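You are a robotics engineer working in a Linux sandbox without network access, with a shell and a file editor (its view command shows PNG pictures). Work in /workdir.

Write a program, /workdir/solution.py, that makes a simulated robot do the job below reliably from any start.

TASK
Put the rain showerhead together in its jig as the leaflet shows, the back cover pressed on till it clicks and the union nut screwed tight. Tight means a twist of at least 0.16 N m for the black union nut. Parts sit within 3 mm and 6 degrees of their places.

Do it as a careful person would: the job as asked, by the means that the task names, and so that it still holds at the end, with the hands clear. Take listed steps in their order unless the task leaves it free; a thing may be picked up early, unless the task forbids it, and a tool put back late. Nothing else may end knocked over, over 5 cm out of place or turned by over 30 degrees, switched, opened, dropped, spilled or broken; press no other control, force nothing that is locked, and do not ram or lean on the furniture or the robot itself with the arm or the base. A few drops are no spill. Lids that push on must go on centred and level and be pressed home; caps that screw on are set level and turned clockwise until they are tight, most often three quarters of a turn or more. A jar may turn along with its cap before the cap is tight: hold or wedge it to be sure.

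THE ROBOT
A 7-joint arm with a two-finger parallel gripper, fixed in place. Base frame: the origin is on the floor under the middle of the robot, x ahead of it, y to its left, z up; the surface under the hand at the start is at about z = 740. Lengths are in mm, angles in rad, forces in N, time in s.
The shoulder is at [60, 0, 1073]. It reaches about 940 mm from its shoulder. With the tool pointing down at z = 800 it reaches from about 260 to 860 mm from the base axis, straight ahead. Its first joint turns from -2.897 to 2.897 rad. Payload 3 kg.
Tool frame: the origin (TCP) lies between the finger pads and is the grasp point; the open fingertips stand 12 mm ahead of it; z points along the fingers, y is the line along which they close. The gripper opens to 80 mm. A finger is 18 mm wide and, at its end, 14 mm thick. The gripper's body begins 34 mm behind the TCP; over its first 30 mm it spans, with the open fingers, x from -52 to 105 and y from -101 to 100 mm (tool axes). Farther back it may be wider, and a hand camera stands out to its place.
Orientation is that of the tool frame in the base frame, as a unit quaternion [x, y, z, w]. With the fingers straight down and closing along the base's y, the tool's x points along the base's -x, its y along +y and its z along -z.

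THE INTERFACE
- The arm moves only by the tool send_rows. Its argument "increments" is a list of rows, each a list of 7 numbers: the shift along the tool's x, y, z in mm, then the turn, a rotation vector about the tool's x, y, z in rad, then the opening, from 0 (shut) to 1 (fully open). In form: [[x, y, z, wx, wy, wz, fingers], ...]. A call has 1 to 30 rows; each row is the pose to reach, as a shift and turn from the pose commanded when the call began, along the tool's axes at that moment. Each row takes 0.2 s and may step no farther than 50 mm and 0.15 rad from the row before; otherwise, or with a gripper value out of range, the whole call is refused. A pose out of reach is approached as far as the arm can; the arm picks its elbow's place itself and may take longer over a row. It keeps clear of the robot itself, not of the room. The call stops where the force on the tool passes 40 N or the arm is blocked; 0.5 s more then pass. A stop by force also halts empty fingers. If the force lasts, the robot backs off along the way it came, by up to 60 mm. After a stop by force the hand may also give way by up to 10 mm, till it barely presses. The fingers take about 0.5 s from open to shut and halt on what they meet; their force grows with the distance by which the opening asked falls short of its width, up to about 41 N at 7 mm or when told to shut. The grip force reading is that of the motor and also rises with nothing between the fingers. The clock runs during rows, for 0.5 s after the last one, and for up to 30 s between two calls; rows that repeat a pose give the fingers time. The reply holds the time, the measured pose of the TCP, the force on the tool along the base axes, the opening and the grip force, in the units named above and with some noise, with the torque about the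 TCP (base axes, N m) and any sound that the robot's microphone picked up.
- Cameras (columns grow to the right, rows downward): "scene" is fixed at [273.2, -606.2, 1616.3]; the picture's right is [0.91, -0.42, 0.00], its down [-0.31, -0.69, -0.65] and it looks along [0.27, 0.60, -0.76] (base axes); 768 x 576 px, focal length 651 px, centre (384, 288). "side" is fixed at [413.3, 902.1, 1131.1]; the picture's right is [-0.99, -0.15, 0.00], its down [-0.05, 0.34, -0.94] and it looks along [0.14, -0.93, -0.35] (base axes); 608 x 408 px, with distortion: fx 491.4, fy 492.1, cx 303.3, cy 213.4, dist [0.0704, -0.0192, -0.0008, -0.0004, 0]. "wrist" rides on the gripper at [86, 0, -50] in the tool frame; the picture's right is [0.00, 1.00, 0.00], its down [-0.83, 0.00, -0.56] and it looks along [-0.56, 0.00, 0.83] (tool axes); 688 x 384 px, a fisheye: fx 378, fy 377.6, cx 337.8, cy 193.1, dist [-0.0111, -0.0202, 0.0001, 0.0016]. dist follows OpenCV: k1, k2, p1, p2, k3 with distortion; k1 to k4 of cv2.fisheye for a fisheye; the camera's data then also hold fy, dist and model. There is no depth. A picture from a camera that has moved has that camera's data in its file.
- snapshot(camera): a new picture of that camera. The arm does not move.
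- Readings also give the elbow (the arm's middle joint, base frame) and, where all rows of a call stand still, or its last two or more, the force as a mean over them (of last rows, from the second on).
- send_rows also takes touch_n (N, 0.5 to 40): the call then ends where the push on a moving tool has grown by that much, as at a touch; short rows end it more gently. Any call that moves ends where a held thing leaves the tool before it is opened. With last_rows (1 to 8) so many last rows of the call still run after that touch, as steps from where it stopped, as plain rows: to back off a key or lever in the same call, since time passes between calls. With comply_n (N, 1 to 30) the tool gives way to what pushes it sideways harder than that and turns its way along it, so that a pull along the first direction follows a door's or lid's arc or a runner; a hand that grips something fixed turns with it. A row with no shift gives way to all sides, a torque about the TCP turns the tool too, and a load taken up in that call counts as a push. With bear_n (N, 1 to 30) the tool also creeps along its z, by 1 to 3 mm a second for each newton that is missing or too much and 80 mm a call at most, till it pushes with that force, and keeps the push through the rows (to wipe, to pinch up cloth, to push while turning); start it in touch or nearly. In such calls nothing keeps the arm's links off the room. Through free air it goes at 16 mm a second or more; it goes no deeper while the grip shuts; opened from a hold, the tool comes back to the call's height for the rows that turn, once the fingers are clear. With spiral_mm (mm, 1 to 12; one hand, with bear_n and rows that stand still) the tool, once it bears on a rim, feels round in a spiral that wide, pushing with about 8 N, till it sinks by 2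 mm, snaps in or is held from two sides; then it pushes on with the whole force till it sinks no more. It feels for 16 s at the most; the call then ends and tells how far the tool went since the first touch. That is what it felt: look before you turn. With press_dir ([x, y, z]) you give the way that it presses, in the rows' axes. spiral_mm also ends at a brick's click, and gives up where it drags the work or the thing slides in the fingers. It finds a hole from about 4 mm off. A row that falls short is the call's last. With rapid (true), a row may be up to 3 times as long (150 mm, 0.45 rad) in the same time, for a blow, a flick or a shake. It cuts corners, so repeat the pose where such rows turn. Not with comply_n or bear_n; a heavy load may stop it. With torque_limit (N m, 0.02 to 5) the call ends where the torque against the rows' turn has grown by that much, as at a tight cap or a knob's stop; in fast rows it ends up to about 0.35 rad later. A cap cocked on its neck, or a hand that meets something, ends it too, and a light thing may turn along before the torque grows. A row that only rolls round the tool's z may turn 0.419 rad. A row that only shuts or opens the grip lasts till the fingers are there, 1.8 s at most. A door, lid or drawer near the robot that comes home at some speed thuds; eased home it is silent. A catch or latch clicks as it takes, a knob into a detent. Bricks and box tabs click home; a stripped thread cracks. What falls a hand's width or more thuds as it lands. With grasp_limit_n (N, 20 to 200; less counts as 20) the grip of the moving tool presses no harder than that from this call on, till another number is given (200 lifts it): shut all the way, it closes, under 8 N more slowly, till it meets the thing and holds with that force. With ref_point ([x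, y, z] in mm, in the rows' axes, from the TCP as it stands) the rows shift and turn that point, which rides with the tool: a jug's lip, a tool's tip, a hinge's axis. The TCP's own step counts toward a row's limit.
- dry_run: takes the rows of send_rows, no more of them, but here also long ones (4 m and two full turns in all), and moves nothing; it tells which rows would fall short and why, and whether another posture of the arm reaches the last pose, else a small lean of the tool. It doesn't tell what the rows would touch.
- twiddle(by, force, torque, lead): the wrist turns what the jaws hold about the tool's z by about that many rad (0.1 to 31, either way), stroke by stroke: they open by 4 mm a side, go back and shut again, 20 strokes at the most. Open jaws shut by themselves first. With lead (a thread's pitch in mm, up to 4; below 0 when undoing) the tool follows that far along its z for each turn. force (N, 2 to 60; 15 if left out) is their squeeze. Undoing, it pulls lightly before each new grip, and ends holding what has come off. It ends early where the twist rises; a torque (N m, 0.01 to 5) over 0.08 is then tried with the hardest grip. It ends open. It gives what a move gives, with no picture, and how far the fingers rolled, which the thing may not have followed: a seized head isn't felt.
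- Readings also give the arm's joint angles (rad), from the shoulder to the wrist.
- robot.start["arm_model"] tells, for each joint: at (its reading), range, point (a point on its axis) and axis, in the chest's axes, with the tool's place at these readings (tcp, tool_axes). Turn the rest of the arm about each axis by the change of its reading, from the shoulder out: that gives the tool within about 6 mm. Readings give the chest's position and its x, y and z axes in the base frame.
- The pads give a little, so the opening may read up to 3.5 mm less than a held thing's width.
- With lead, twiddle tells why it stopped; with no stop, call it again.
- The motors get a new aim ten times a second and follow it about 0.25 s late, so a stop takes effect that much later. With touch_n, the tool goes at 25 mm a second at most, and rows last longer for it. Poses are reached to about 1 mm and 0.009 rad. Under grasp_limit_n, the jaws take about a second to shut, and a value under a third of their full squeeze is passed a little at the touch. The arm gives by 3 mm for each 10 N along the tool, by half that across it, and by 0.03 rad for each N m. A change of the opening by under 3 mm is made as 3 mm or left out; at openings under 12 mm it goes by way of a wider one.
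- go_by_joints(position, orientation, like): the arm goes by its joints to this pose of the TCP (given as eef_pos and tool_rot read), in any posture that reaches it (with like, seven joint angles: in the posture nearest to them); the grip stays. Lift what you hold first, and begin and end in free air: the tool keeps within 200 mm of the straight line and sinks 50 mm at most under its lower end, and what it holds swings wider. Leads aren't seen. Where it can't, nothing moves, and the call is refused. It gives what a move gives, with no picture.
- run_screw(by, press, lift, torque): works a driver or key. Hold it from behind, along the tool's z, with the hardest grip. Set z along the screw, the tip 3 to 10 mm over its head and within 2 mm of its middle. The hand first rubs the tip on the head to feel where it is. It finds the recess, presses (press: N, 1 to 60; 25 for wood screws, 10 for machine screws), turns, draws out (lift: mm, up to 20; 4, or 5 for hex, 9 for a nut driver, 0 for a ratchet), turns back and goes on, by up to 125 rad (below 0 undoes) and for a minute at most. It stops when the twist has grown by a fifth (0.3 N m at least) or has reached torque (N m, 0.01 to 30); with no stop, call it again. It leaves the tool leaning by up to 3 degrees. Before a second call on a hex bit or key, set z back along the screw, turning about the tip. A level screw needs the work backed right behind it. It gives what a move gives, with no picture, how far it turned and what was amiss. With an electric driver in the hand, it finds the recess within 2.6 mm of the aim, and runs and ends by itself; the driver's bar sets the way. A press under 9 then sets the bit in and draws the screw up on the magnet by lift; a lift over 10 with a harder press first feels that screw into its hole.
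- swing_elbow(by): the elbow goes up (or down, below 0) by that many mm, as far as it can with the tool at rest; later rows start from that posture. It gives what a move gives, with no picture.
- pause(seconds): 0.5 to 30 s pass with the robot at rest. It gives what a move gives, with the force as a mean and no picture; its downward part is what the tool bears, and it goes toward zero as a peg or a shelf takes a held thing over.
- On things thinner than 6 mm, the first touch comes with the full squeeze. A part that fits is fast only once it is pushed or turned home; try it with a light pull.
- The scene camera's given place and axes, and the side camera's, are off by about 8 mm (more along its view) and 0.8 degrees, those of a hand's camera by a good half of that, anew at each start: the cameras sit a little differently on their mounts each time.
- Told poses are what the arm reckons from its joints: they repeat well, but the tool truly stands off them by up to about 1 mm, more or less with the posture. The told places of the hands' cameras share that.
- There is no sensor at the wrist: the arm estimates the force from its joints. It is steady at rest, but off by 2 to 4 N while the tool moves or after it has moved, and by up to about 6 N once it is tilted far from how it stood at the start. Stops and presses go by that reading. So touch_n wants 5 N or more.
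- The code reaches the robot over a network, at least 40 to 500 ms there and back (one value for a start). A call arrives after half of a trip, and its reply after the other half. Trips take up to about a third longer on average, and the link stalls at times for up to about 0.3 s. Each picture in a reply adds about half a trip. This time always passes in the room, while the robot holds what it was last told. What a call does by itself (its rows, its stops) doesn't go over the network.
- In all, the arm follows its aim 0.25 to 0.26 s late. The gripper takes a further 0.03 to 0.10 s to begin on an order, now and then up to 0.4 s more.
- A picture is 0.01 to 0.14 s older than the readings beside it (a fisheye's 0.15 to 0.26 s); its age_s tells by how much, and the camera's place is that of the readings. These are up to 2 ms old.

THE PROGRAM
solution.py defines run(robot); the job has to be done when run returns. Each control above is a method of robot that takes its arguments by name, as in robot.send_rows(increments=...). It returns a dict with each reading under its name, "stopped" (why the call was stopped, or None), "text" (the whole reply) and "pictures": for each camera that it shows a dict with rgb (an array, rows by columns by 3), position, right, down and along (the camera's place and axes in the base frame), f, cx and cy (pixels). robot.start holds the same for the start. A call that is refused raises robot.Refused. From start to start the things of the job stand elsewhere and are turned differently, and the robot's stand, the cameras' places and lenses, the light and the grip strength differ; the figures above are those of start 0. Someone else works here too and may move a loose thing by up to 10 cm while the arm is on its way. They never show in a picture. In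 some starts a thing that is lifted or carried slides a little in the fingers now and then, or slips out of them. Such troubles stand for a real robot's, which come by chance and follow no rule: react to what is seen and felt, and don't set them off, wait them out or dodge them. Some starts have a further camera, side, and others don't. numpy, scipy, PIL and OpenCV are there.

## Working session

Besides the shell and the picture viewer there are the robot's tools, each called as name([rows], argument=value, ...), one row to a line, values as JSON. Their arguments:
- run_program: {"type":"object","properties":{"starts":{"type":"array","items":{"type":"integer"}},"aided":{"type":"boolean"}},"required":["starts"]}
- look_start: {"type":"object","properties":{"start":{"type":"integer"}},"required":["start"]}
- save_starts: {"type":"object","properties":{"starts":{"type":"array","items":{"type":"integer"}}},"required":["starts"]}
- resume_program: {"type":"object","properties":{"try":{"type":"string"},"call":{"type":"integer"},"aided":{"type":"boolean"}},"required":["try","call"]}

Start 0 reads:
time: 0.0
eef_pos: [378.5, 303.9, 1026.1]
tool_rot: [0.0, 1.0, 0.0, 0.0]
ft_force: [0.0, 0.0, 0.0]
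moment: [0.0, 0.0, 0.0]
grip_width: 80.0
grip_force: 0.1
joint angles: [0.752, -0.267, 0.01, 2.487, 0.003, 0.92, 0.759]
elbow: [56.7, -1.9, 1400.2]
chest position: [0.1, -0.1, 1073.0]
chest axes: [[1.0, 0.0, 0.0], [0.0, 1.0, 0.0], [0.0, 0.0, 1.0]]
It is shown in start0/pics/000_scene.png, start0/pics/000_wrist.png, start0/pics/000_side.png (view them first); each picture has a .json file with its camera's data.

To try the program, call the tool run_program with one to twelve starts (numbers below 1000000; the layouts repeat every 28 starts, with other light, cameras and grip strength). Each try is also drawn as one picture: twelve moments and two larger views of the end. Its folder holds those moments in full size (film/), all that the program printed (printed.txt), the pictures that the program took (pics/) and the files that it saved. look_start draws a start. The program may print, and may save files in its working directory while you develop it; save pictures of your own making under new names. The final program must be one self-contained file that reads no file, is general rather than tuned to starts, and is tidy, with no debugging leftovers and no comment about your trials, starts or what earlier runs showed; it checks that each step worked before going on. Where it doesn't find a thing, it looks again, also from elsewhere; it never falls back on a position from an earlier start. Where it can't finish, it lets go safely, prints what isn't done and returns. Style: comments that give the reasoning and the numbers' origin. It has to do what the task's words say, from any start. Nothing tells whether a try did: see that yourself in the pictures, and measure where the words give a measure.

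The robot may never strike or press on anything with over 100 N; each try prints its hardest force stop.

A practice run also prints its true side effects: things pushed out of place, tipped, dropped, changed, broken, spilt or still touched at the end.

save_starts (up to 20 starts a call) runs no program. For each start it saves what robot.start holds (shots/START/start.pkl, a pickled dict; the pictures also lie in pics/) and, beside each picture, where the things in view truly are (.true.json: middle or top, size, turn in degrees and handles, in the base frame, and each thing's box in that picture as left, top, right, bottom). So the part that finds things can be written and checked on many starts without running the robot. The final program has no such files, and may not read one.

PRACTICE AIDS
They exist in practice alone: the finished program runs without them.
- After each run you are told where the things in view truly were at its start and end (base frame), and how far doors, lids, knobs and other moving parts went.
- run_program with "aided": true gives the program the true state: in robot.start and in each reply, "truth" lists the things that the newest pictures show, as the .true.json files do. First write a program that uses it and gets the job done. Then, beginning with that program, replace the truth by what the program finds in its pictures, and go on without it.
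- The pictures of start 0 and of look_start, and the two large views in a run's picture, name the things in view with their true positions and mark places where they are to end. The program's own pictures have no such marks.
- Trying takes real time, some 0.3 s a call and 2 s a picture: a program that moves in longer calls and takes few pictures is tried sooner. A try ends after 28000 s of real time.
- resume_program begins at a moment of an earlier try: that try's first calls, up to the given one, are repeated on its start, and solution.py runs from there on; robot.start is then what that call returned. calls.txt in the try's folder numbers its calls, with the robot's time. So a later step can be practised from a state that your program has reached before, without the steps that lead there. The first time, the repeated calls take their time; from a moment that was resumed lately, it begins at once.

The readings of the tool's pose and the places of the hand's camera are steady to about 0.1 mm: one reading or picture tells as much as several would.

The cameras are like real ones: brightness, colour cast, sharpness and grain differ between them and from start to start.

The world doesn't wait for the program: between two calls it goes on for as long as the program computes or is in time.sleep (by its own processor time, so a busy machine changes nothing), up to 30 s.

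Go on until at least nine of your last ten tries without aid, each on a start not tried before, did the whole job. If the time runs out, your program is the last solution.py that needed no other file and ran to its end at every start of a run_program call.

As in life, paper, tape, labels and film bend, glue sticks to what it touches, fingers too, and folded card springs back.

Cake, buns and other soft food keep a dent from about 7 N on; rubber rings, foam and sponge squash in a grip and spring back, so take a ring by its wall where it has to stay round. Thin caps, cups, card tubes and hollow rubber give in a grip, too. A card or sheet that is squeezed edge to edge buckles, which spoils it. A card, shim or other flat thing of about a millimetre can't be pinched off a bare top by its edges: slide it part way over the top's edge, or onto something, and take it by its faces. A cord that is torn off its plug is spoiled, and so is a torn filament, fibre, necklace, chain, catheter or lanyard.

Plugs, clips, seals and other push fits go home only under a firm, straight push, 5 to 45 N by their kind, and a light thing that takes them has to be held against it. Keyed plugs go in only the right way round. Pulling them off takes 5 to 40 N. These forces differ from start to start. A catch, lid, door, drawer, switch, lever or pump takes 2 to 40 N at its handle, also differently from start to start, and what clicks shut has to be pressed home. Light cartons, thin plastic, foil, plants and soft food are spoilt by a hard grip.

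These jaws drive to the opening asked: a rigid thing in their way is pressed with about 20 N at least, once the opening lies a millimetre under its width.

```bash
cd /workdir; ls -laR . | head -50; cat start0/pics/*.json; nproc; free -g; python3 -c "import cv2, numpy, scipy; print(cv2.__version__, numpy.__version__, scipy.__version__)"
```

```text
.:
total 16
drwxr-xr-x  4 agent agent 4096 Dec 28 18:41 .
drwxr-xr-x 22 root  root  4096 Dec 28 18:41 ..
drwxr-xr-x  2 agent agent 4096 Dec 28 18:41 pics
drwxr-xr-x  3 agent agent 4096 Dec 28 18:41 start0

./pics:
total 8
drwxr-xr-x 2 agent agent 4096 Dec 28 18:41 .
drwxr-xr-x 4 agent agent 4096 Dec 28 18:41 ..

./start0:
total 12
drwxr-xr-x 3 agent agent 4096 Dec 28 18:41 .
drwxr-xr-x 4 agent agent 4096 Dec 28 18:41 ..
drwxr-xr-x 2 agent agent 4096 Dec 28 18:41 pics

./start0/pics:
total 1356
drwxr-xr-x 2 agent agent   4096 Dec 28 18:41 .
drwxr-xr-x 3 agent agent   4096 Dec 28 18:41 ..
-rw-r--r-- 1 agent agent    197 Jan  1  1970 000_scene.json
-rw-r--r-- 1 agent agent 596043 Jan  1  1970 000_scene.png
-rw-r--r-- 1 agent agent    277 Jan  1  1970 000_side.json
-rw-r--r-- 1 agent agent 374436 Jan  1  1970 000_side.png
-rw-r--r-- 1 agent agent    269 Jan  1  1970 000_wrist.json
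-rw-r--r-- 1 agent agent 392099 Jan  1  1970 000_wrist.png
{"position": [273.2, -606.2, 1616.3], "right": [0.9096, -0.4155, 0.0], "down": [-0.3142, -0.6878, -0.6543], "along": [0.2719, 0.5952, -0.7562], "f": 650.9, "cx": 384.0, "cy": 288.0, "age_s": 0.105}{"position": [413.3, 902.1, 1131.1], "right": [-0.9892, -0.1469, 0.0], "down": [-0.0507, 0.3415, -0.9385], "along": [0.1378, -0.9283, -0.3452], "f": 491.4, "cx": 303.3, "cy": 213.4, "fy": 492.1, "dist": [0.0704, -0.0192, -0.0008, -0.0004, 0], "model": "radial", "age_s": 0.107}{"position": [291.6, 303.6, 1076.3], "right": [-0.0013, 1.0, 0.0001], "down": [0.8266, 0.001, 0.5627], "along": [0.5627, 0.0008, -0.8266], "f": 378.0, "cx": 337.8, "cy": 193.1, "fy": 377.6, "dist": [-0.0111, -0.0202, 0.0001, 0.0016], "model": "fisheye", "age_s": 0.165}2
               total        used        free      shared  buff/cache   available
Mem:               3           0           3           0           0           3
Swap:              0           0           0
4.12.0 2.3.5 1.16.1
```

View /workdir/start0/pics/000_scene.png

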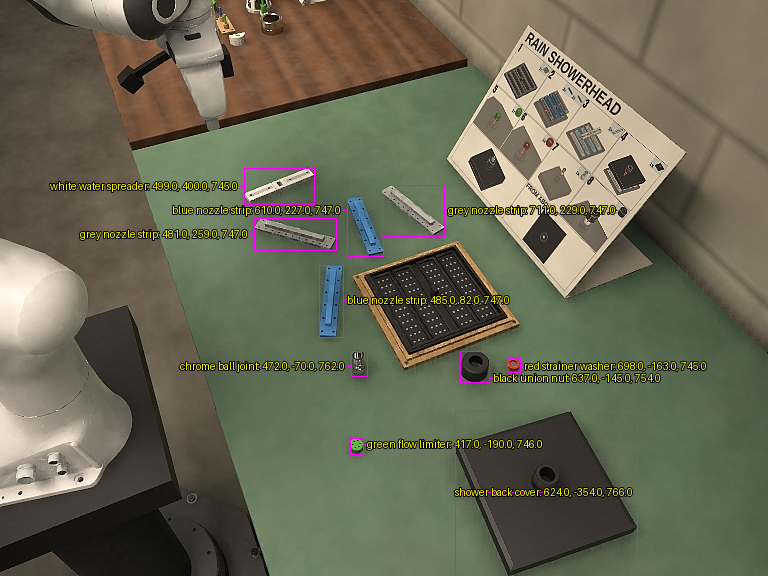

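View /workdir/start0/pics/000_wrist.png

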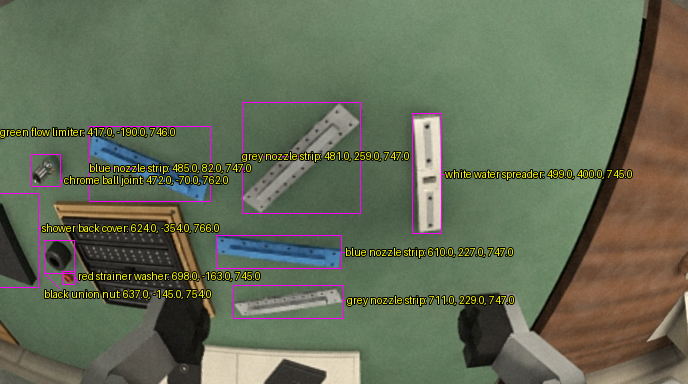

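View /workdir/start0/pics/000_side.png

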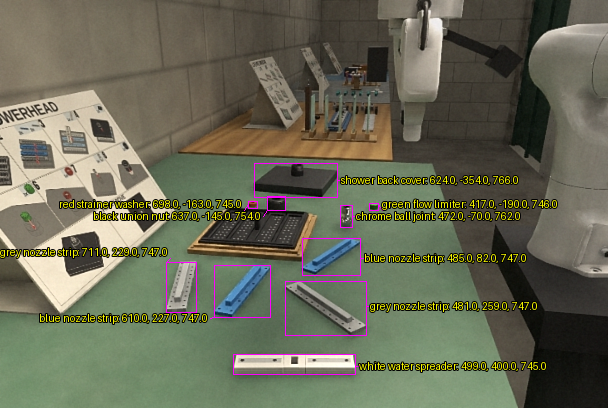

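save_starts(starts=[0,1,2,3,4,5,6,7,8,9,10,11,12,13])

```text
shots/0: start.pkl, pics/000_scene.true.json, pics/000_wrist.true.json, pics/000_side.true.json
shots/1: start.pkl, pics/000_scene.true.json, pics/000_wrist.true.json, pics/000_side.true.json
shots/2: start.pkl, pics/000_scene.true.json, pics/000_wrist.true.json, pics/000_side.true.json
shots/3: start.pkl, pics/000_scene.true.json, pics/000_wrist.true.json, pics/000_side.true.json
shots/4: start.pkl, pics/000_scene.true.json, pics/000_wrist.true.json, pics/000_side.true.json
shots/5: start.pkl, pics/000_scene.true.json, pics/000_wrist.true.json, pics/000_side.true.json
shots/6: start.pkl, pics/000_scene.true.json, pics/000_wrist.true.json, pics/000_side.true.json
shots/7: start.pkl, pics/000_scene.true.json, pics/000_wrist.true.json, pics/000_side.true.json
shots/8: start.pkl, pics/000_scene.true.json, pics/000_wrist.true.json, pics/000_side.true.json
shots/9: start.pkl, pics/000_scene.true.json, pics/000_wrist.true.json, pics/000_side.true.json
shots/10: start.pkl, pics/000_scene.true.json, pics/000_wrist.true.json, pics/000_side.true.json
shots/11: start.pkl, pics/000_scene.true.json, pics/000_wrist.true.json, pics/000_side.true.json
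shots/12: start.pkl, pics/000_scene.true.json, pics/000_wrist.true.json, pics/000_side.true.json
shots/13: start.pkl, pics/000_scene.true.json, pics/000_wrist.true.json, pics/000_side.true.json
```

```bash
cd /workdir; ls shots/0 shots/0/pics; cat shots/0/pics/000_scene.true.json; echo; python3 -c "
import pickle
s=pickle.load(open('shots/0/start.pkl','rb'))
for k,v in s.items():
    if k=='pictures':
        for c,p in v.items(): print(c,{a:(b if a!='rgb' else b.shape) for a,b in p.items()})
    else: print(k,':',v)
"
```

```text
shots/0:
pics
start.pkl

shots/0/pics:
000_scene.json
000_scene.png
000_scene.true.json
000_side.json
000_side.png
000_side.true.json
000_wrist.json
000_wrist.png
000_wrist.true.json
{"time_s": 0.0, "things": [{"name": "grey nozzle strip", "centre": [481.0, 259.0, 747.0], "size": [156.0, 28.0, 15.0], "yaw": 135.0, "tilt": 0, "foot_top_z": [740.0, 755.0], "box": [254, 218, 336, 250]}, {"name": "blue nozzle strip", "centre": [610.0, 227.0, 747.0], "size": [156.0, 28.0, 15.0], "yaw": -98.0, "tilt": 0, "foot_top_z": [740.0, 755.0], "box": [347, 197, 383, 256]}, {"name": "blue nozzle strip", "centre": [485.0, 82.0, 747.0], "size": [156.0, 28.0, 15.0], "yaw": -116.0, "tilt": 0, "foot_top_z": [740.0, 755.0], "box": [319, 265, 343, 337]}, {"name": "grey nozzle strip", "centre": [711.0, 229.0, 747.0], "size": [156.0, 28.0, 15.0], "yaw": 105.0, "tilt": 0, "foot_top_z": [740.0, 755.0], "box": [381, 185, 444, 236]}, {"name": "white water spreader", "centre": [499.0, 400.0, 745.0], "size": [26.0, 144.0, 10.0], "yaw": 99.0, "tilt": 0, "foot_top_z": [740.0, 750.0], "box": [244, 168, 314, 204]}, {"name": "green flow limiter", "centre": [417.0, -190.0, 746.0], "size": [20.0, 20.0, 12.0], "yaw": 107.0, "tilt": 0, "foot_top_z": [740.0, 752.0], "box": [350, 438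, 363, 454]}, {"name": "red strainer washer", "centre": [698.0, -163.0, 745.0], "size": [20.0, 20.0, 10.0], "yaw": 150.0, "tilt": 0, "foot_top_z": [740.0, 750.0], "box": [507, 358, 520, 372]}, {"name": "chrome ball joint", "centre": [472.0, -70.0, 762.0], "size": [25.0, 25.0, 44.0], "yaw": -150.0, "tilt": 0, "foot_top_z": [740.0, 784.0], "box": [351, 351, 367, 376]}, {"name": "shower back cover", "centre": [624.0, -354.0, 766.0], "size": [180.0, 180.0, 53.0], "yaw": -97.0, "tilt": 0, "foot_top_z": [740.0, 793.0], "box": [455, 411, 637, 576]}, {"name": "black union nut", "centre": [637.0, -145.0, 754.0], "size": [42.0, 42.0, 28.0], "yaw": 134.0, "tilt": 0, "foot_top_z": [740.0, 768.0], "box": [460, 351, 489, 382]}]}
stopped : None
text : time: 0.0
eef_pos: [378.5, 303.9, 1026.1]
tool_rot: [0.0, 1.0, 0.0, 0.0]
ft_force: [0.0, 0.0, 0.0]
moment: [0.0, 0.0, 0.0]
grip_width: 80.0
grip_force: 0.1
joint angles: [0.752, -0.267, 0.01, 2.487, 0.003, 0.92, 0.759]
elbow: [56.7, -1.9, 1400.2]
chest position: [0.1, -0.1, 1073.0]
chest axes: [[1.0, 0.0, 0.0], [0.0, 1.0, 0.0], [0.0, 0.0, 1.0]]
time : 0.0
eef_pos : [378.5, 303.9, 1026.1]
tool_rot : [0.0, 1.0, 0.0, 0.0]
ft_force : [0.0, 0.0, 0.0]
moment : [0.0, 0.0, 0.0]
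grip_width : 80.0
grip_force : 0.1
joint angles : [0.752, -0.267, 0.01, 2.487, 0.003, 0.92, 0.759]
elbow : [56.7, -1.9, 1400.2]
chest position : [0.1, -0.1, 1073.0]
chest axes : [[1.0, 0.0, 0.0], [0.0, 1.0, 0.0], [0.0, 0.0, 1.0]]
scene {'position': array([ 273.2, -606.2, 1616.3]), 'right': array([ 0.9096, -0.4155,  0.    ]), 'down': array([-0.3142, -0.6878, -0.6543]), 'along': array([ 0.2719,  0.5952, -0.7562]), 'f': 650.9, 'cx': 384.0, 'cy': 288.0, 'age_s': 0.105, 'rgb': (576, 768, 3)}
wrist {'position': array([ 291.6,  303.6, 1076.3]), 'right': array([-1.3e-03,  1.0e+00,  1.0e-04]), 'down': array([0.8266, 0.001 , 0.5627]), 'along': array([ 5.627e-01,  8.000e-04, -8.266e-01]), 'f': 378.0, 'cx': 337.8, 'cy': 193.1, 'fy': 377.6, 'dist': array([-0.0111, -0.0202,  0.0001,  0.0016]), 'model': 'fisheye', 'age_s': 0.165, 'rgb': (384, 688, 3)}
side {'position': array([ 413.3,  902.1, 1131.1]), 'right': array([-0.9892, -0.1469,  0.    ]), 'down': array([-0.0507,  0.3415, -0.9385]), 'along': array([ 0.1378, -0.9283, -0.3452]), 'f': 491.4, 'cx': 303.3, 'cy': 213.4, 'fy': 492.1, 'dist': array([ 0.0704, -0.0192, -0.0008, -0.0004,  0.    ]), 'model': 'radial', 'age_s': 0.107, 'rgb': (408, 608, 3)}
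arm_model : {'at': [0.75189, -0.26634, 0.01012, 2.48727, 0.00279, 0.92031, 0.75992], 'range': [[-2.86234, 2.86234], [-1.72788, 1.72788], [-2.86234, 2.86234], [0.10472, 3.03687], [-2.86234, 2.86234], [-0.57596, 3.12414], [-3.64774, 2.07694]], 'point': [[60.0, 0.0, 0.0], [60.0, 0.0, 0.0], [-0.7, -56.8, 304.9], [56.8, -1.8, 326.6], [314.5, 243.3, 159.8], [314.5, 243.3, 159.8], [378.3, 303.9, 52.9]], 'axis': [[0.0, 0.0, 1.0], [-0.683, 0.7304, 0.0], [-0.1922, -0.1798, 0.9647], [-0.6901, 0.7237, -0.0027], [0.5772, 0.5482, -0.6053], [-0.6889, 0.7249, -0.0004], [0.0005, 0.0, -1.0]], 'slides': [False, False, False, False, False, False, False], 'tcp': [378.4, 303.9, -47.1], 'tool_axes': [[-1.0, -0.0001, -0.0005], [-0.0001, 1.0, 0.0], [0.0005, 0.0, -1.0]]}
```

save_starts(starts=[14,15,16,17,18,19,20,21,22,23,24,25,26,27])

```text
shots/14: start.pkl, pics/000_scene.true.json, pics/000_wrist.true.json, pics/000_side.true.json
shots/15: start.pkl, pics/000_scene.true.json, pics/000_wrist.true.json, pics/000_side.true.json
shots/16: start.pkl, pics/000_scene.true.json, pics/000_wrist.true.json, pics/000_side.true.json
shots/17: start.pkl, pics/000_scene.true.json, pics/000_wrist.true.json, pics/000_side.true.json
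shots/18: start.pkl, pics/000_scene.true.json, pics/000_wrist.true.json, pics/000_side.true.json
shots/19: start.pkl, pics/000_scene.true.json, pics/000_wrist.true.json, pics/000_side.true.json
shots/20: start.pkl, pics/000_scene.true.json, pics/000_wrist.true.json, pics/000_side.true.json
shots/21: start.pkl, pics/000_scene.true.json, pics/000_wrist.true.json, pics/000_side.true.json
shots/22: start.pkl, pics/000_scene.true.json, pics/000_wrist.true.json, pics/000_side.true.json
shots/23: start.pkl, pics/000_scene.true.json, pics/000_wrist.true.json, pics/000_side.true.json
shots/24: start.pkl, pics/000_scene.true.json, pics/000_wrist.true.json, pics/000_side.true.json
shots/25: start.pkl, pics/000_scene.true.json, pics/000_wrist.true.json, pics/000_side.true.json
shots/26: start.pkl, pics/000_scene.true.json, pics/000_wrist.true.json, pics/000_side.true.json
shots/27: start.pkl, pics/000_scene.true.json, pics/000_wrist.true.json, pics/000_side.true.json
```

```bash
cd /workdir; mkdir -p dev; cat > dev/mont.py <<'E'
import pickle,cv2,numpy as np,sys
def mont(ims,cols):
    h=max(i.shape[0] for i in ims);w=max(i.shape[1] for i in ims)
    rows=(len(ims)+cols-1)//cols
    M=np.zeros((rows*h,cols*w,3),np.uint8)
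    for k,i in enumerate(ims):
        if i.ndim==2:i=np.dstack([i]*3)
        M[(k//cols)*h:(k//cols)*h+i.shape[0],(k%cols)*w:(k%cols)*w+i.shape[1]]=i
    return M
if __name__=='__main__':
  for j,rng in enumerate([range(0,6),range(6,12),range(12,18),range(18,24),range(24,28)]):
    ims=[]
    for k in rng:
        s=pickle.load(open(f'shots/{k}/start.pkl','rb'))
        im=s['pictures']['scene']['rgb'][:,:,::-1].copy()
        cv2.putText(im,str(k),(10,30),0,1,(0,255,255),2)
        ims.append(im)
    cv2.imwrite(f'dev/m{j}.jpg',mont(ims,3),[1,92])
E
python3 dev/mont.py; python3 -c "
import pickle,json
for k in range(28):
    s=pickle.load(open(f'shots/{k}/start.pkl','rb'))
    print(k,s['eef_pos'],s['tool_rot'],s['chest position'],list(s['pictures']),s['pictures']['scene']['position'],s['pictures']['scene']['f'],s['pictures']['wrist']['f'],s['pictures']['wrist']['rgb'].shape)
    T={}
    for c in s['pictures']:
        for t in json.load(open(f'shots/{k}/pics/000_{c}.true.json'))['things']:
            T[(t['name'],tuple(t['centre']))]=t
    print('    ',[(t['name'].split()[0],[int(v) for v in t['centre']],int(t['yaw'])) for t in T.values()])
"
```

```text
0 [378.5, 303.9, 1026.1] [0.0, 1.0, 0.0, 0.0] [0.1, -0.1, 1073.0] ['scene', 'wrist', 'side'] [ 273.2 -606.2 1616.3] 650.9 378.0 (384, 688, 3)
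     [('grey', [481, 259, 747], 135), ('blue', [610, 227, 747], -98), ('blue', [485, 82, 747], -116), ('grey', [711, 229, 747], 105), ('white', [499, 400, 745], 99), ('green', [417, -190, 746], 107), ('red', [698, -163, 745], 150), ('chrome', [472, -70, 762], -150), ('shower', [624, -354, 766], -97), ('black', [637, -145, 754], 134)]
1 [505.6, 86.1, 1018.9] [0.0, 1.0, 0.001, 0.001] [-0.0, 0.0, 1072.7] ['scene', 'wrist', 'side'] [ 367.2  933.4 1609.8] 690.0 378.0 (384, 688, 3)
     [('grey', [470, 409, 747], 67), ('blue', [653, 433, 747], -92), ('blue', [572, 418, 747], -97), ('grey', [731, 404, 747], 80), ('white', [629, 593, 745], 59), ('green', [652, 15, 746], 162), ('red', [588, 39, 745], -140), ('chrome', [578, -14, 762], 90), ('shower', [850, -46, 766], -78), ('black', [470, 198, 754], -174), ('shower', [643, 206, 764], -90)]
2 [458.2, -160.2, 1013.5] [0.0, 1.0, 0.001, 0.0] [-0.0, 0.2, 1073.0] ['scene', 'wrist', 'side'] [  59.7  822.  1753.8] 791.3 378.0 (384, 688, 3)
     [('grey', [421, 250, 747], 90), ('blue', [687, 124, 747], -94), ('blue', [557, 105, 747], 64), ('grey', [778, -9, 747], 93), ('white', [548, 327, 745], 134), ('green', [853, -277, 746], -74), ('red', [454, -274, 745], 30), ('chrome', [493, -405, 762], 132), ('shower', [683, -301, 766], -177), ('black', [478, -153, 754], -159), ('shower', [643, -94, 764], -90)]
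3 [437.3, 312.6, 1040.1] [0.0, 1.0, 0.0, 0.0] [0.0, 0.0, 1073.0] ['scene', 'wrist', 'side'] [ 332.7 -792.4 1621.5] 554.6 378.0 (384, 688, 3)
     [('grey', [383, 139, 747], 100), ('blue', [452, -35, 747], 94), ('blue', [666, 104, 747], -90), ('grey', [716, 116, 747], -86), ('white', [627, 318, 745], -132), ('green', [487, -192, 746], -129), ('red', [528, -405, 745], -70), ('chrome', [767, -525, 762], 114), ('shower', [661, -383, 766], -11), ('black', [631, -566, 754], -18)]
4 [432.7, 179.1, 1071.8] [-0.001, 1.0, 0.0, 0.0] [-0.1, -0.0, 1073.0] ['scene', 'wrist', 'side'] [ 438.9 -564.2 1645.3] 644.7 378.0 (384, 688, 3)
     [('grey', [477, 308, 747], 11), ('blue', [664, 359, 747], -81), ('blue', [595, 331, 747], -89), ('grey', [754, 339, 747], -73), ('white', [555, 511, 745], 4), ('green', [537, -168, 746], 103), ('red', [633, -70, 745], 42), ('chrome', [445, 137, 762], -77), ('shower', [892, -150, 766], 149), ('black', [467, -9, 754], -78), ('shower', [643, 106, 764], -90)]
5 [157.9, 502.8, 1081.1] [0.001, 1.0, 0.001, 0.0] [-0.1, -0.2, 1072.9] ['scene', 'wrist', 'side'] [ 516.2 -318.9 1448.6] 691.3 378.0 (384, 688, 3)
     [('grey', [313, 597, 747], -127), ('blue', [241, 436, 747], 48), ('blue', [431, 610, 747], 45), ('grey', [362, 723, 747], -50), ('white', [201, 705, 745], 33), ('green', [358, 431, 746], -140), ('red', [478, 229, 745], -43), ('chrome', [696, 138, 762], -153), ('shower', [713, 299, 766], 45), ('black', [677, 495, 754], -14)]
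6 [370.1, -169.8, 1039.6] [-0.001, 1.0, 0.0, 0.0] [-0.1, -0.1, 1072.9] ['scene', 'wrist', 'side'] [ 193.5  752.6 1579.8] 527.5 378.0 (384, 688, 3)
     [('grey', [475, 231, 747], -101), ('blue', [669, 367, 747], -87), ('blue', [602, 390, 747], -93), ('grey', [784, 435, 747], -91), ('white', [475, 547, 745], -94), ('green', [540, -30, 746], 66), ('red', [775, -269, 745], 154), ('chrome', [549, -269, 762], -92), ('shower', [691, -129, 767], -87), ('black', [539, -117, 754], -3)]
7 [494.8, -153.6, 1090.1] [0.0, 1.0, 0.0, 0.0] [0.1, -0.1, 1073.1] ['scene', 'wrist', 'side'] [ 192.9  600.1 1639.9] 688.2 378.0 (384, 688, 3)
     [('grey', [411, 269, 747], 98), ('blue', [661, 262, 747], 83), ('blue', [567, 228, 747], -79), ('grey', [736, 397, 747], 164), ('white', [437, 94, 745], -38), ('green', [674, 133, 746], -21), ('red', [794, -101, 745], 124), ('chrome', [652, -183, 762], 17), ('shower', [732, -313, 767], -94), ('black', [532, -234, 754], -172), ('shower', [643, -44, 764], -90)]
8 [399.0, -186.2, 1001.2] [0.0, 1.0, 0.0, -0.001] [-0.0, 0.0, 1073.1] ['scene', 'wrist', 'side'] [ 425.3  755.  1393.9] 658.0 378.0 (384, 688, 3)
     [('grey', [449, 217, 747], -151), ('blue', [443, -77, 747], 118), ('blue', [602, 135, 747], -85), ('grey', [711, 163, 747], 140), ('white', [652, 317, 745], 116), ('green', [527, 61, 746], 75), ('red', [484, -204, 745], -58), ('chrome', [689, -220, 762], -83), ('shower', [648, -420, 766], 130), ('black', [369, -273, 754], -176), ('shower', [643, -94, 764], -90)]
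9 [54.6, 446.3, 1009.3] [0.0, 1.0, 0.0, 0.0] [0.1, 0.1, 1073.0] ['scene', 'wrist', 'side'] [ 623.9 -277.4 1683.9] 661.2 378.0 (384, 688, 3)
     [('grey', [212, 490, 747], 174), ('blue', [262, 733, 747], 30), ('blue', [349, 563, 747], -66), ('grey', [396, 355, 747], 109), ('white', [288, 671, 745], -45), ('green', [641, 198, 746], -10), ('red', [496, 167, 745], -52), ('chrome', [674, 146, 762], 1), ('shower', [823, 294, 767], -67), ('black', [519, 246, 754], -142)]
10 [450.7, 20.3, 1024.2] [0.0, 1.0, 0.0, 0.0] [0.1, 0.0, 1073.0] ['scene', 'wrist', 'side'] [ 226.  -681.9 1582.5] 613.0 378.0 (384, 688, 3)
     [('grey', [432, -25, 747], -106), ('blue', [673, 283, 747], -79), ('blue', [534, 118, 747], 8), ('grey', [461, 204, 747], 165), ('white', [451, 337, 745], -70), ('green', [438, -269, 746], 164), ('red', [599, -169, 745], -101), ('chrome', [709, -293, 762], -145), ('shower', [879, -294, 766], -84), ('black', [446, -173, 754], -60), ('shower', [643, -44, 764], -90)]
11 [464.2, -139.2, 1053.2] [0.0, 1.0, 0.0, 0.0] [-0.2, 0.0, 1073.1] ['scene', 'wrist', 'side'] [  97.5  414.3 1601.3] 714.7 378.0 (384, 688, 3)
     [('grey', [641, 360, 747], 1), ('blue', [670, 65, 747], 93), ('blue', [462, -86, 747], 106), ('grey', [769, 60, 747], 75), ('white', [820, 194, 745], 98), ('green', [589, -292, 746], 159), ('red', [789, -253, 745], 85), ('chrome', [489, -429, 762], 99), ('shower', [644, -437, 766], -170), ('black', [497, -331, 754], 166), ('shower', [643, -144, 764], -90)]
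12 [435.1, -214.8, 1008.7] [0.0, 1.0, 0.0, 0.0] [0.0, -0.0, 1073.0] ['scene', 'wrist', 'side'] [ 164.9  624.7 1443.3] 687.5 378.0 (384, 688, 3)
     [('grey', [539, 177, 747], -84), ('blue', [734, 266, 747], -97), ('blue', [634, 211, 747], -119), ('grey', [430, 112, 747], 63), ('white', [598, 328, 745], -89), ('green', [563, -296, 746], -42), ('red', [573, -374, 745], -9), ('chrome', [809, -125, 762], 0), ('shower', [791, -303, 767], -87), ('black', [560, -225, 754], -45), ('shower', [643, -44, 764], -90)]
13 [467.0, 60.2, 1022.5] [0.001, 1.0, 0.0, 0.0] [0.0, 0.1, 1073.0] ['scene', 'wrist', 'side'] [ 289.  -524.2 1673.8] 610.3 378.0 (384, 688, 3)
     [('grey', [794, 106, 747], -87), ('blue', [567, 330, 747], -149), ('blue', [613, 167, 747], -110), ('grey', [728, 197, 747], -78), ('white', [434, 74, 745], 173), ('green', [505, -196, 746], -4), ('red', [792, -76, 745], 156), ('chrome', [442, -293, 762], -6), ('shower', [701, -304, 766], 85), ('black', [462, -412, 754], 149), ('shower', [643, -44, 764], -90)]
14 [369.2, -314.8, 1066.0] [0.0, 1.0, 0.0, 0.0] [-0.1, -0.1, 1072.8] ['scene', 'wrist', 'side'] [ 255.1  535.6 1587.3] 642.8 378.0 (384, 688, 3)
     [('grey', [525, 85, 747], -63), ('blue', [771, 127, 747], 74), ('blue', [425, -102, 747], -79), ('grey', [649, 92, 747], -99), ('white', [574, 283, 745], 43), ('green', [526, -354, 746], 69), ('red', [490, -151, 745], -86), ('chrome', [416, -310, 762], -39), ('shower', [707, -378, 766], -83), ('black', [552, -497, 754], 10), ('shower', [643, -144, 764], -90)]
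15 [397.5, 394.7, 987.0] [0.0, 1.0, 0.001, 0.001] [0.0, -0.1, 1073.1] ['scene', 'wrist', 'side'] [ 583.8 -429.4 1409.7] 613.9 378.0 (384, 688, 3)
     [('grey', [200, 569, 747], -125), ('blue', [356, 555, 747], -130), ('blue', [448, 700, 747], 132), ('grey', [347, 331, 747], -77), ('white', [188, 720, 745], -88), ('green', [617, 348, 746], 145), ('red', [464, 345, 745], 118), ('chrome', [750, 145, 762], -109), ('shower', [839, 384, 766], -70), ('black', [529, 80, 754], 50), ('shower', [521, 459, 764], -45)]
16 [463.7, -141.7, 1003.4] [0.0, 1.0, 0.0, 0.0] [-0.1, -0.1, 1073.0] ['scene', 'wrist', 'side'] [ 227.9  646.9 1477.1] 669.0 378.0 (384, 688, 3)
     [('grey', [597, 270, 747], 109), ('blue', [772, -126, 747], -93), ('blue', [415, 73, 747], 96), ('grey', [656, 95, 747], 96), ('white', [760, 68, 745], -174), ('green', [417, -408, 746], -162), ('red', [761, -265, 745], 165), ('chrome', [574, -590, 762], -163), ('shower', [785, -414, 766], -111), ('black', [464, -522, 754], -40), ('shower', [643, -144, 764], -90)]
17 [356.9, 431.2, 1027.9] [0.0, 1.0, 0.0, 0.0] [-0.0, 0.0, 1073.0] ['scene', 'wrist', 'side'] [ 229.5 -444.  1658.2] 628.7 378.0 (384, 688, 3)
     [('grey', [799, 223, 747], -109), ('blue', [666, 352, 747], 86), ('blue', [584, 312, 747], -88), ('grey', [424, 116, 747], 158), ('white', [684, 552, 745], -74), ('green', [491, 226, 746], -45), ('red', [471, -145, 745], 165), ('chrome', [427, 36, 762], 155), ('shower', [844, -174, 766], 87), ('black', [675, -246, 754], -153)]
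18 [390.5, 127.9, 1091.9] [0.0, 1.0, 0.0, 0.0] [0.1, -0.0, 1073.1] ['scene', 'wrist', 'side'] [  40.  -815.2 1440.3] 665.1 378.0 (384, 688, 3)
     [('grey', [424, 69, 747], 105), ('blue', [661, 152, 747], -90), ('blue', [525, 136, 747], -84), ('grey', [754, 137, 747], -109), ('white', [594, 329, 745], -77), ('green', [784, 11, 746], -131), ('red', [477, -364, 745], 164), ('chrome', [593, -497, 762], -24), ('shower', [810, -393, 766], 53), ('black', [472, -211, 754], -35)]
19 [285.4, 429.7, 1036.4] [0.0, 1.0, 0.0, 0.001] [0.2, 0.0, 1072.9] ['scene', 'wrist', 'side'] [ 401.2 -384.6 1378. ] 713.6 378.0 (384, 688, 3)
     [('grey', [293, 403, 747], 158), ('blue', [198, 571, 747], -30), ('blue', [277, 626, 747], -35), ('grey', [409, 756, 747], -41), ('white', [283, 712, 745], -133), ('green', [740, 211, 746], 178), ('red', [683, 227, 745], 42), ('chrome', [646, 532, 762], -130), ('shower', [719, 381, 767], -45), ('black', [664, 127, 754], 119), ('shower', [486, 494, 764], -45)]
20 [235.3, 390.2, 1070.2] [0.0, 1.0, 0.0, 0.0] [0.1, -0.1, 1072.9] ['scene', 'wrist', 'side'] [ 123.7 -875.6 1723.5] 791.3 378.0 (384, 688, 3)
     [('grey', [436, 143, 747], 75), ('blue', [586, 480, 747], -111), ('blue', [355, 335, 747], -100), ('grey', [715, 418, 747], 115), ('white', [503, 653, 745], -174), ('green', [421, 323, 746], -55), ('red', [599, -2, 745], -93), ('chrome', [664, 25, 762], -54), ('shower', [857, -88, 766], 133), ('black', [639, -154, 754], 43)]
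21 [383.9, -233.4, 1058.5] [0.0, 1.0, 0.0, 0.0] [0.0, 0.1, 1072.8] ['scene', 'wrist', 'side'] [  52.6  614.1 1550.7] 736.5 378.0 (384, 688, 3)
     [('grey', [414, 36, 747], 107), ('blue', [779, -1, 747], 92), ('blue', [593, 114, 747], -67), ('grey', [690, 144, 747], -108), ('white', [523, 317, 745], 178), ('green', [521, -385, 746], -168), ('red', [494, -309, 745], -148), ('chrome', [461, -123, 762], 27), ('shower', [839, -408, 766], -86), ('black', [562, -282, 754], -14), ('shower', [643, -94, 764], -90)]
22 [396.4, 105.0, 1082.9] [0.0, 1.0, 0.0, 0.0] [-0.1, 0.0, 1073.0] ['scene', 'wrist', 'side'] [-202.2  631.2 1568.5] 755.9 378.0 (384, 688, 3)
     [('grey', [277, 575, 747], -48), ('blue', [361, 631, 747], -45), ('blue', [220, 481, 747], 172), ('grey', [420, 717, 747], 113), ('white', [283, 642, 745], 43), ('green', [732, 130, 746], -99), ('red', [395, 410, 745], -137), ('chrome', [539, 275, 762], 18), ('shower', [836, 280, 766], -146), ('black', [678, 385, 754], -89)]
23 [458.6, 157.5, 987.9] [0.0, 1.0, 0.0, -0.001] [-0.1, 0.0, 1073.1] ['scene', 'wrist', 'side'] [-223.9  395.7 1717.6] 754.4 378.0 (384, 688, 3)
     [('grey', [261, 458, 747], -42), ('blue', [405, 648, 747], -64), ('blue', [298, 575, 747], -43), ('grey', [281, 838, 747], 12), ('white', [162, 646, 745], -31), ('green', [788, 138, 746], 61), ('red', [391, 380, 745], 47), ('chrome', [658, 239, 762], -103), ('shower', [845, 321, 766], 95), ('black', [659, 50, 754], -95), ('shower', [521, 459, 764], -45)]
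24 [519.5, 11.5, 1015.1] [-0.001, 1.0, 0.0, 0.0] [-0.1, 0.0, 1073.1] ['scene', 'wrist', 'side'] [  -73.8 -1003.2  1717.2] 791.3 378.0 (384, 688, 3)
     [('grey', [628, 389, 747], 3), ('blue', [586, 131, 747], 17), ('blue', [449, -55, 747], 71), ('grey', [727, 156, 747], -99), ('white', [417, 200, 745], -125), ('green', [582, 37, 746], -108), ('red', [648, -490, 745], 161), ('chrome', [770, -150, 762], -134), ('shower', [818, -389, 766], 10), ('black', [487, -494, 754], -13), ('shower', [643, -94, 764], -90), ('showerhead', [928, 41, 873], -95)]
25 [367.0, -267.3, 992.8] [0.0, 1.0, 0.0, 0.001] [0.0, 0.0, 1073.1] ['scene', 'wrist', 'side'] [-454.6 -560.2 2032.6] 791.3 378.0 (384, 688, 3)
     [('grey', [460, -310, 747], -137), ('blue', [526, -404, 747], -77), ('blue', [304, -282, 747], 107), ('grey', [626, -507, 747], -130), ('white', [725, -323, 745], -67), ('green', [81, -734, 746], 167), ('red', [218, -483, 745], -163), ('chrome', [309, -402, 762], -23), ('shower', [259, -782, 766], -176), ('black', [156, -589, 754], 1), ('shower', [388, -521, 764], -135)]
26 [419.1, 31.7, 989.1] [0.0, 1.0, 0.0, 0.001] [-0.0, 0.1, 1072.9] ['scene', 'wrist', 'side'] [ 317.8  798.4 1595. ] 613.5 378.0 (384, 688, 3)
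     [('grey', [617, 348, 747], -95), ('blue', [809, 427, 747], -82), ('blue', [677, 470, 747], 172), ('grey', [759, 241, 747], 104), ('white', [441, 247, 745], -143), ('green', [470, 73, 746], -158), ('red', [577, -397, 745], 81), ('chrome', [564, -152, 762], -144), ('shower', [765, -305, 766], 118), ('black', [461, -67, 754], -79), ('shower', [643, 56, 764], -90)]
27 [346.1, -340.2, 1000.3] [0.0, 1.0, 0.0, 0.0] [-0.2, 0.0, 1073.1] ['scene', 'wrist', 'side'] [ 365.6  592.2 1655.6] 689.7 378.0 (384, 688, 3)
     [('grey', [456, -81, 747], 53), ('blue', [726, 264, 747], -39), ('blue', [586, 127, 747], -87), ('grey', [713, 96, 747], -3), ('white', [434, 142, 745], -2), ('green', [596, -233, 746], -176), ('red', [619, -334, 745], -104), ('chrome', [652, -277, 762], -59), ('shower', [834, -381, 766], -61), ('black', [494, -333, 754], 124)]
```

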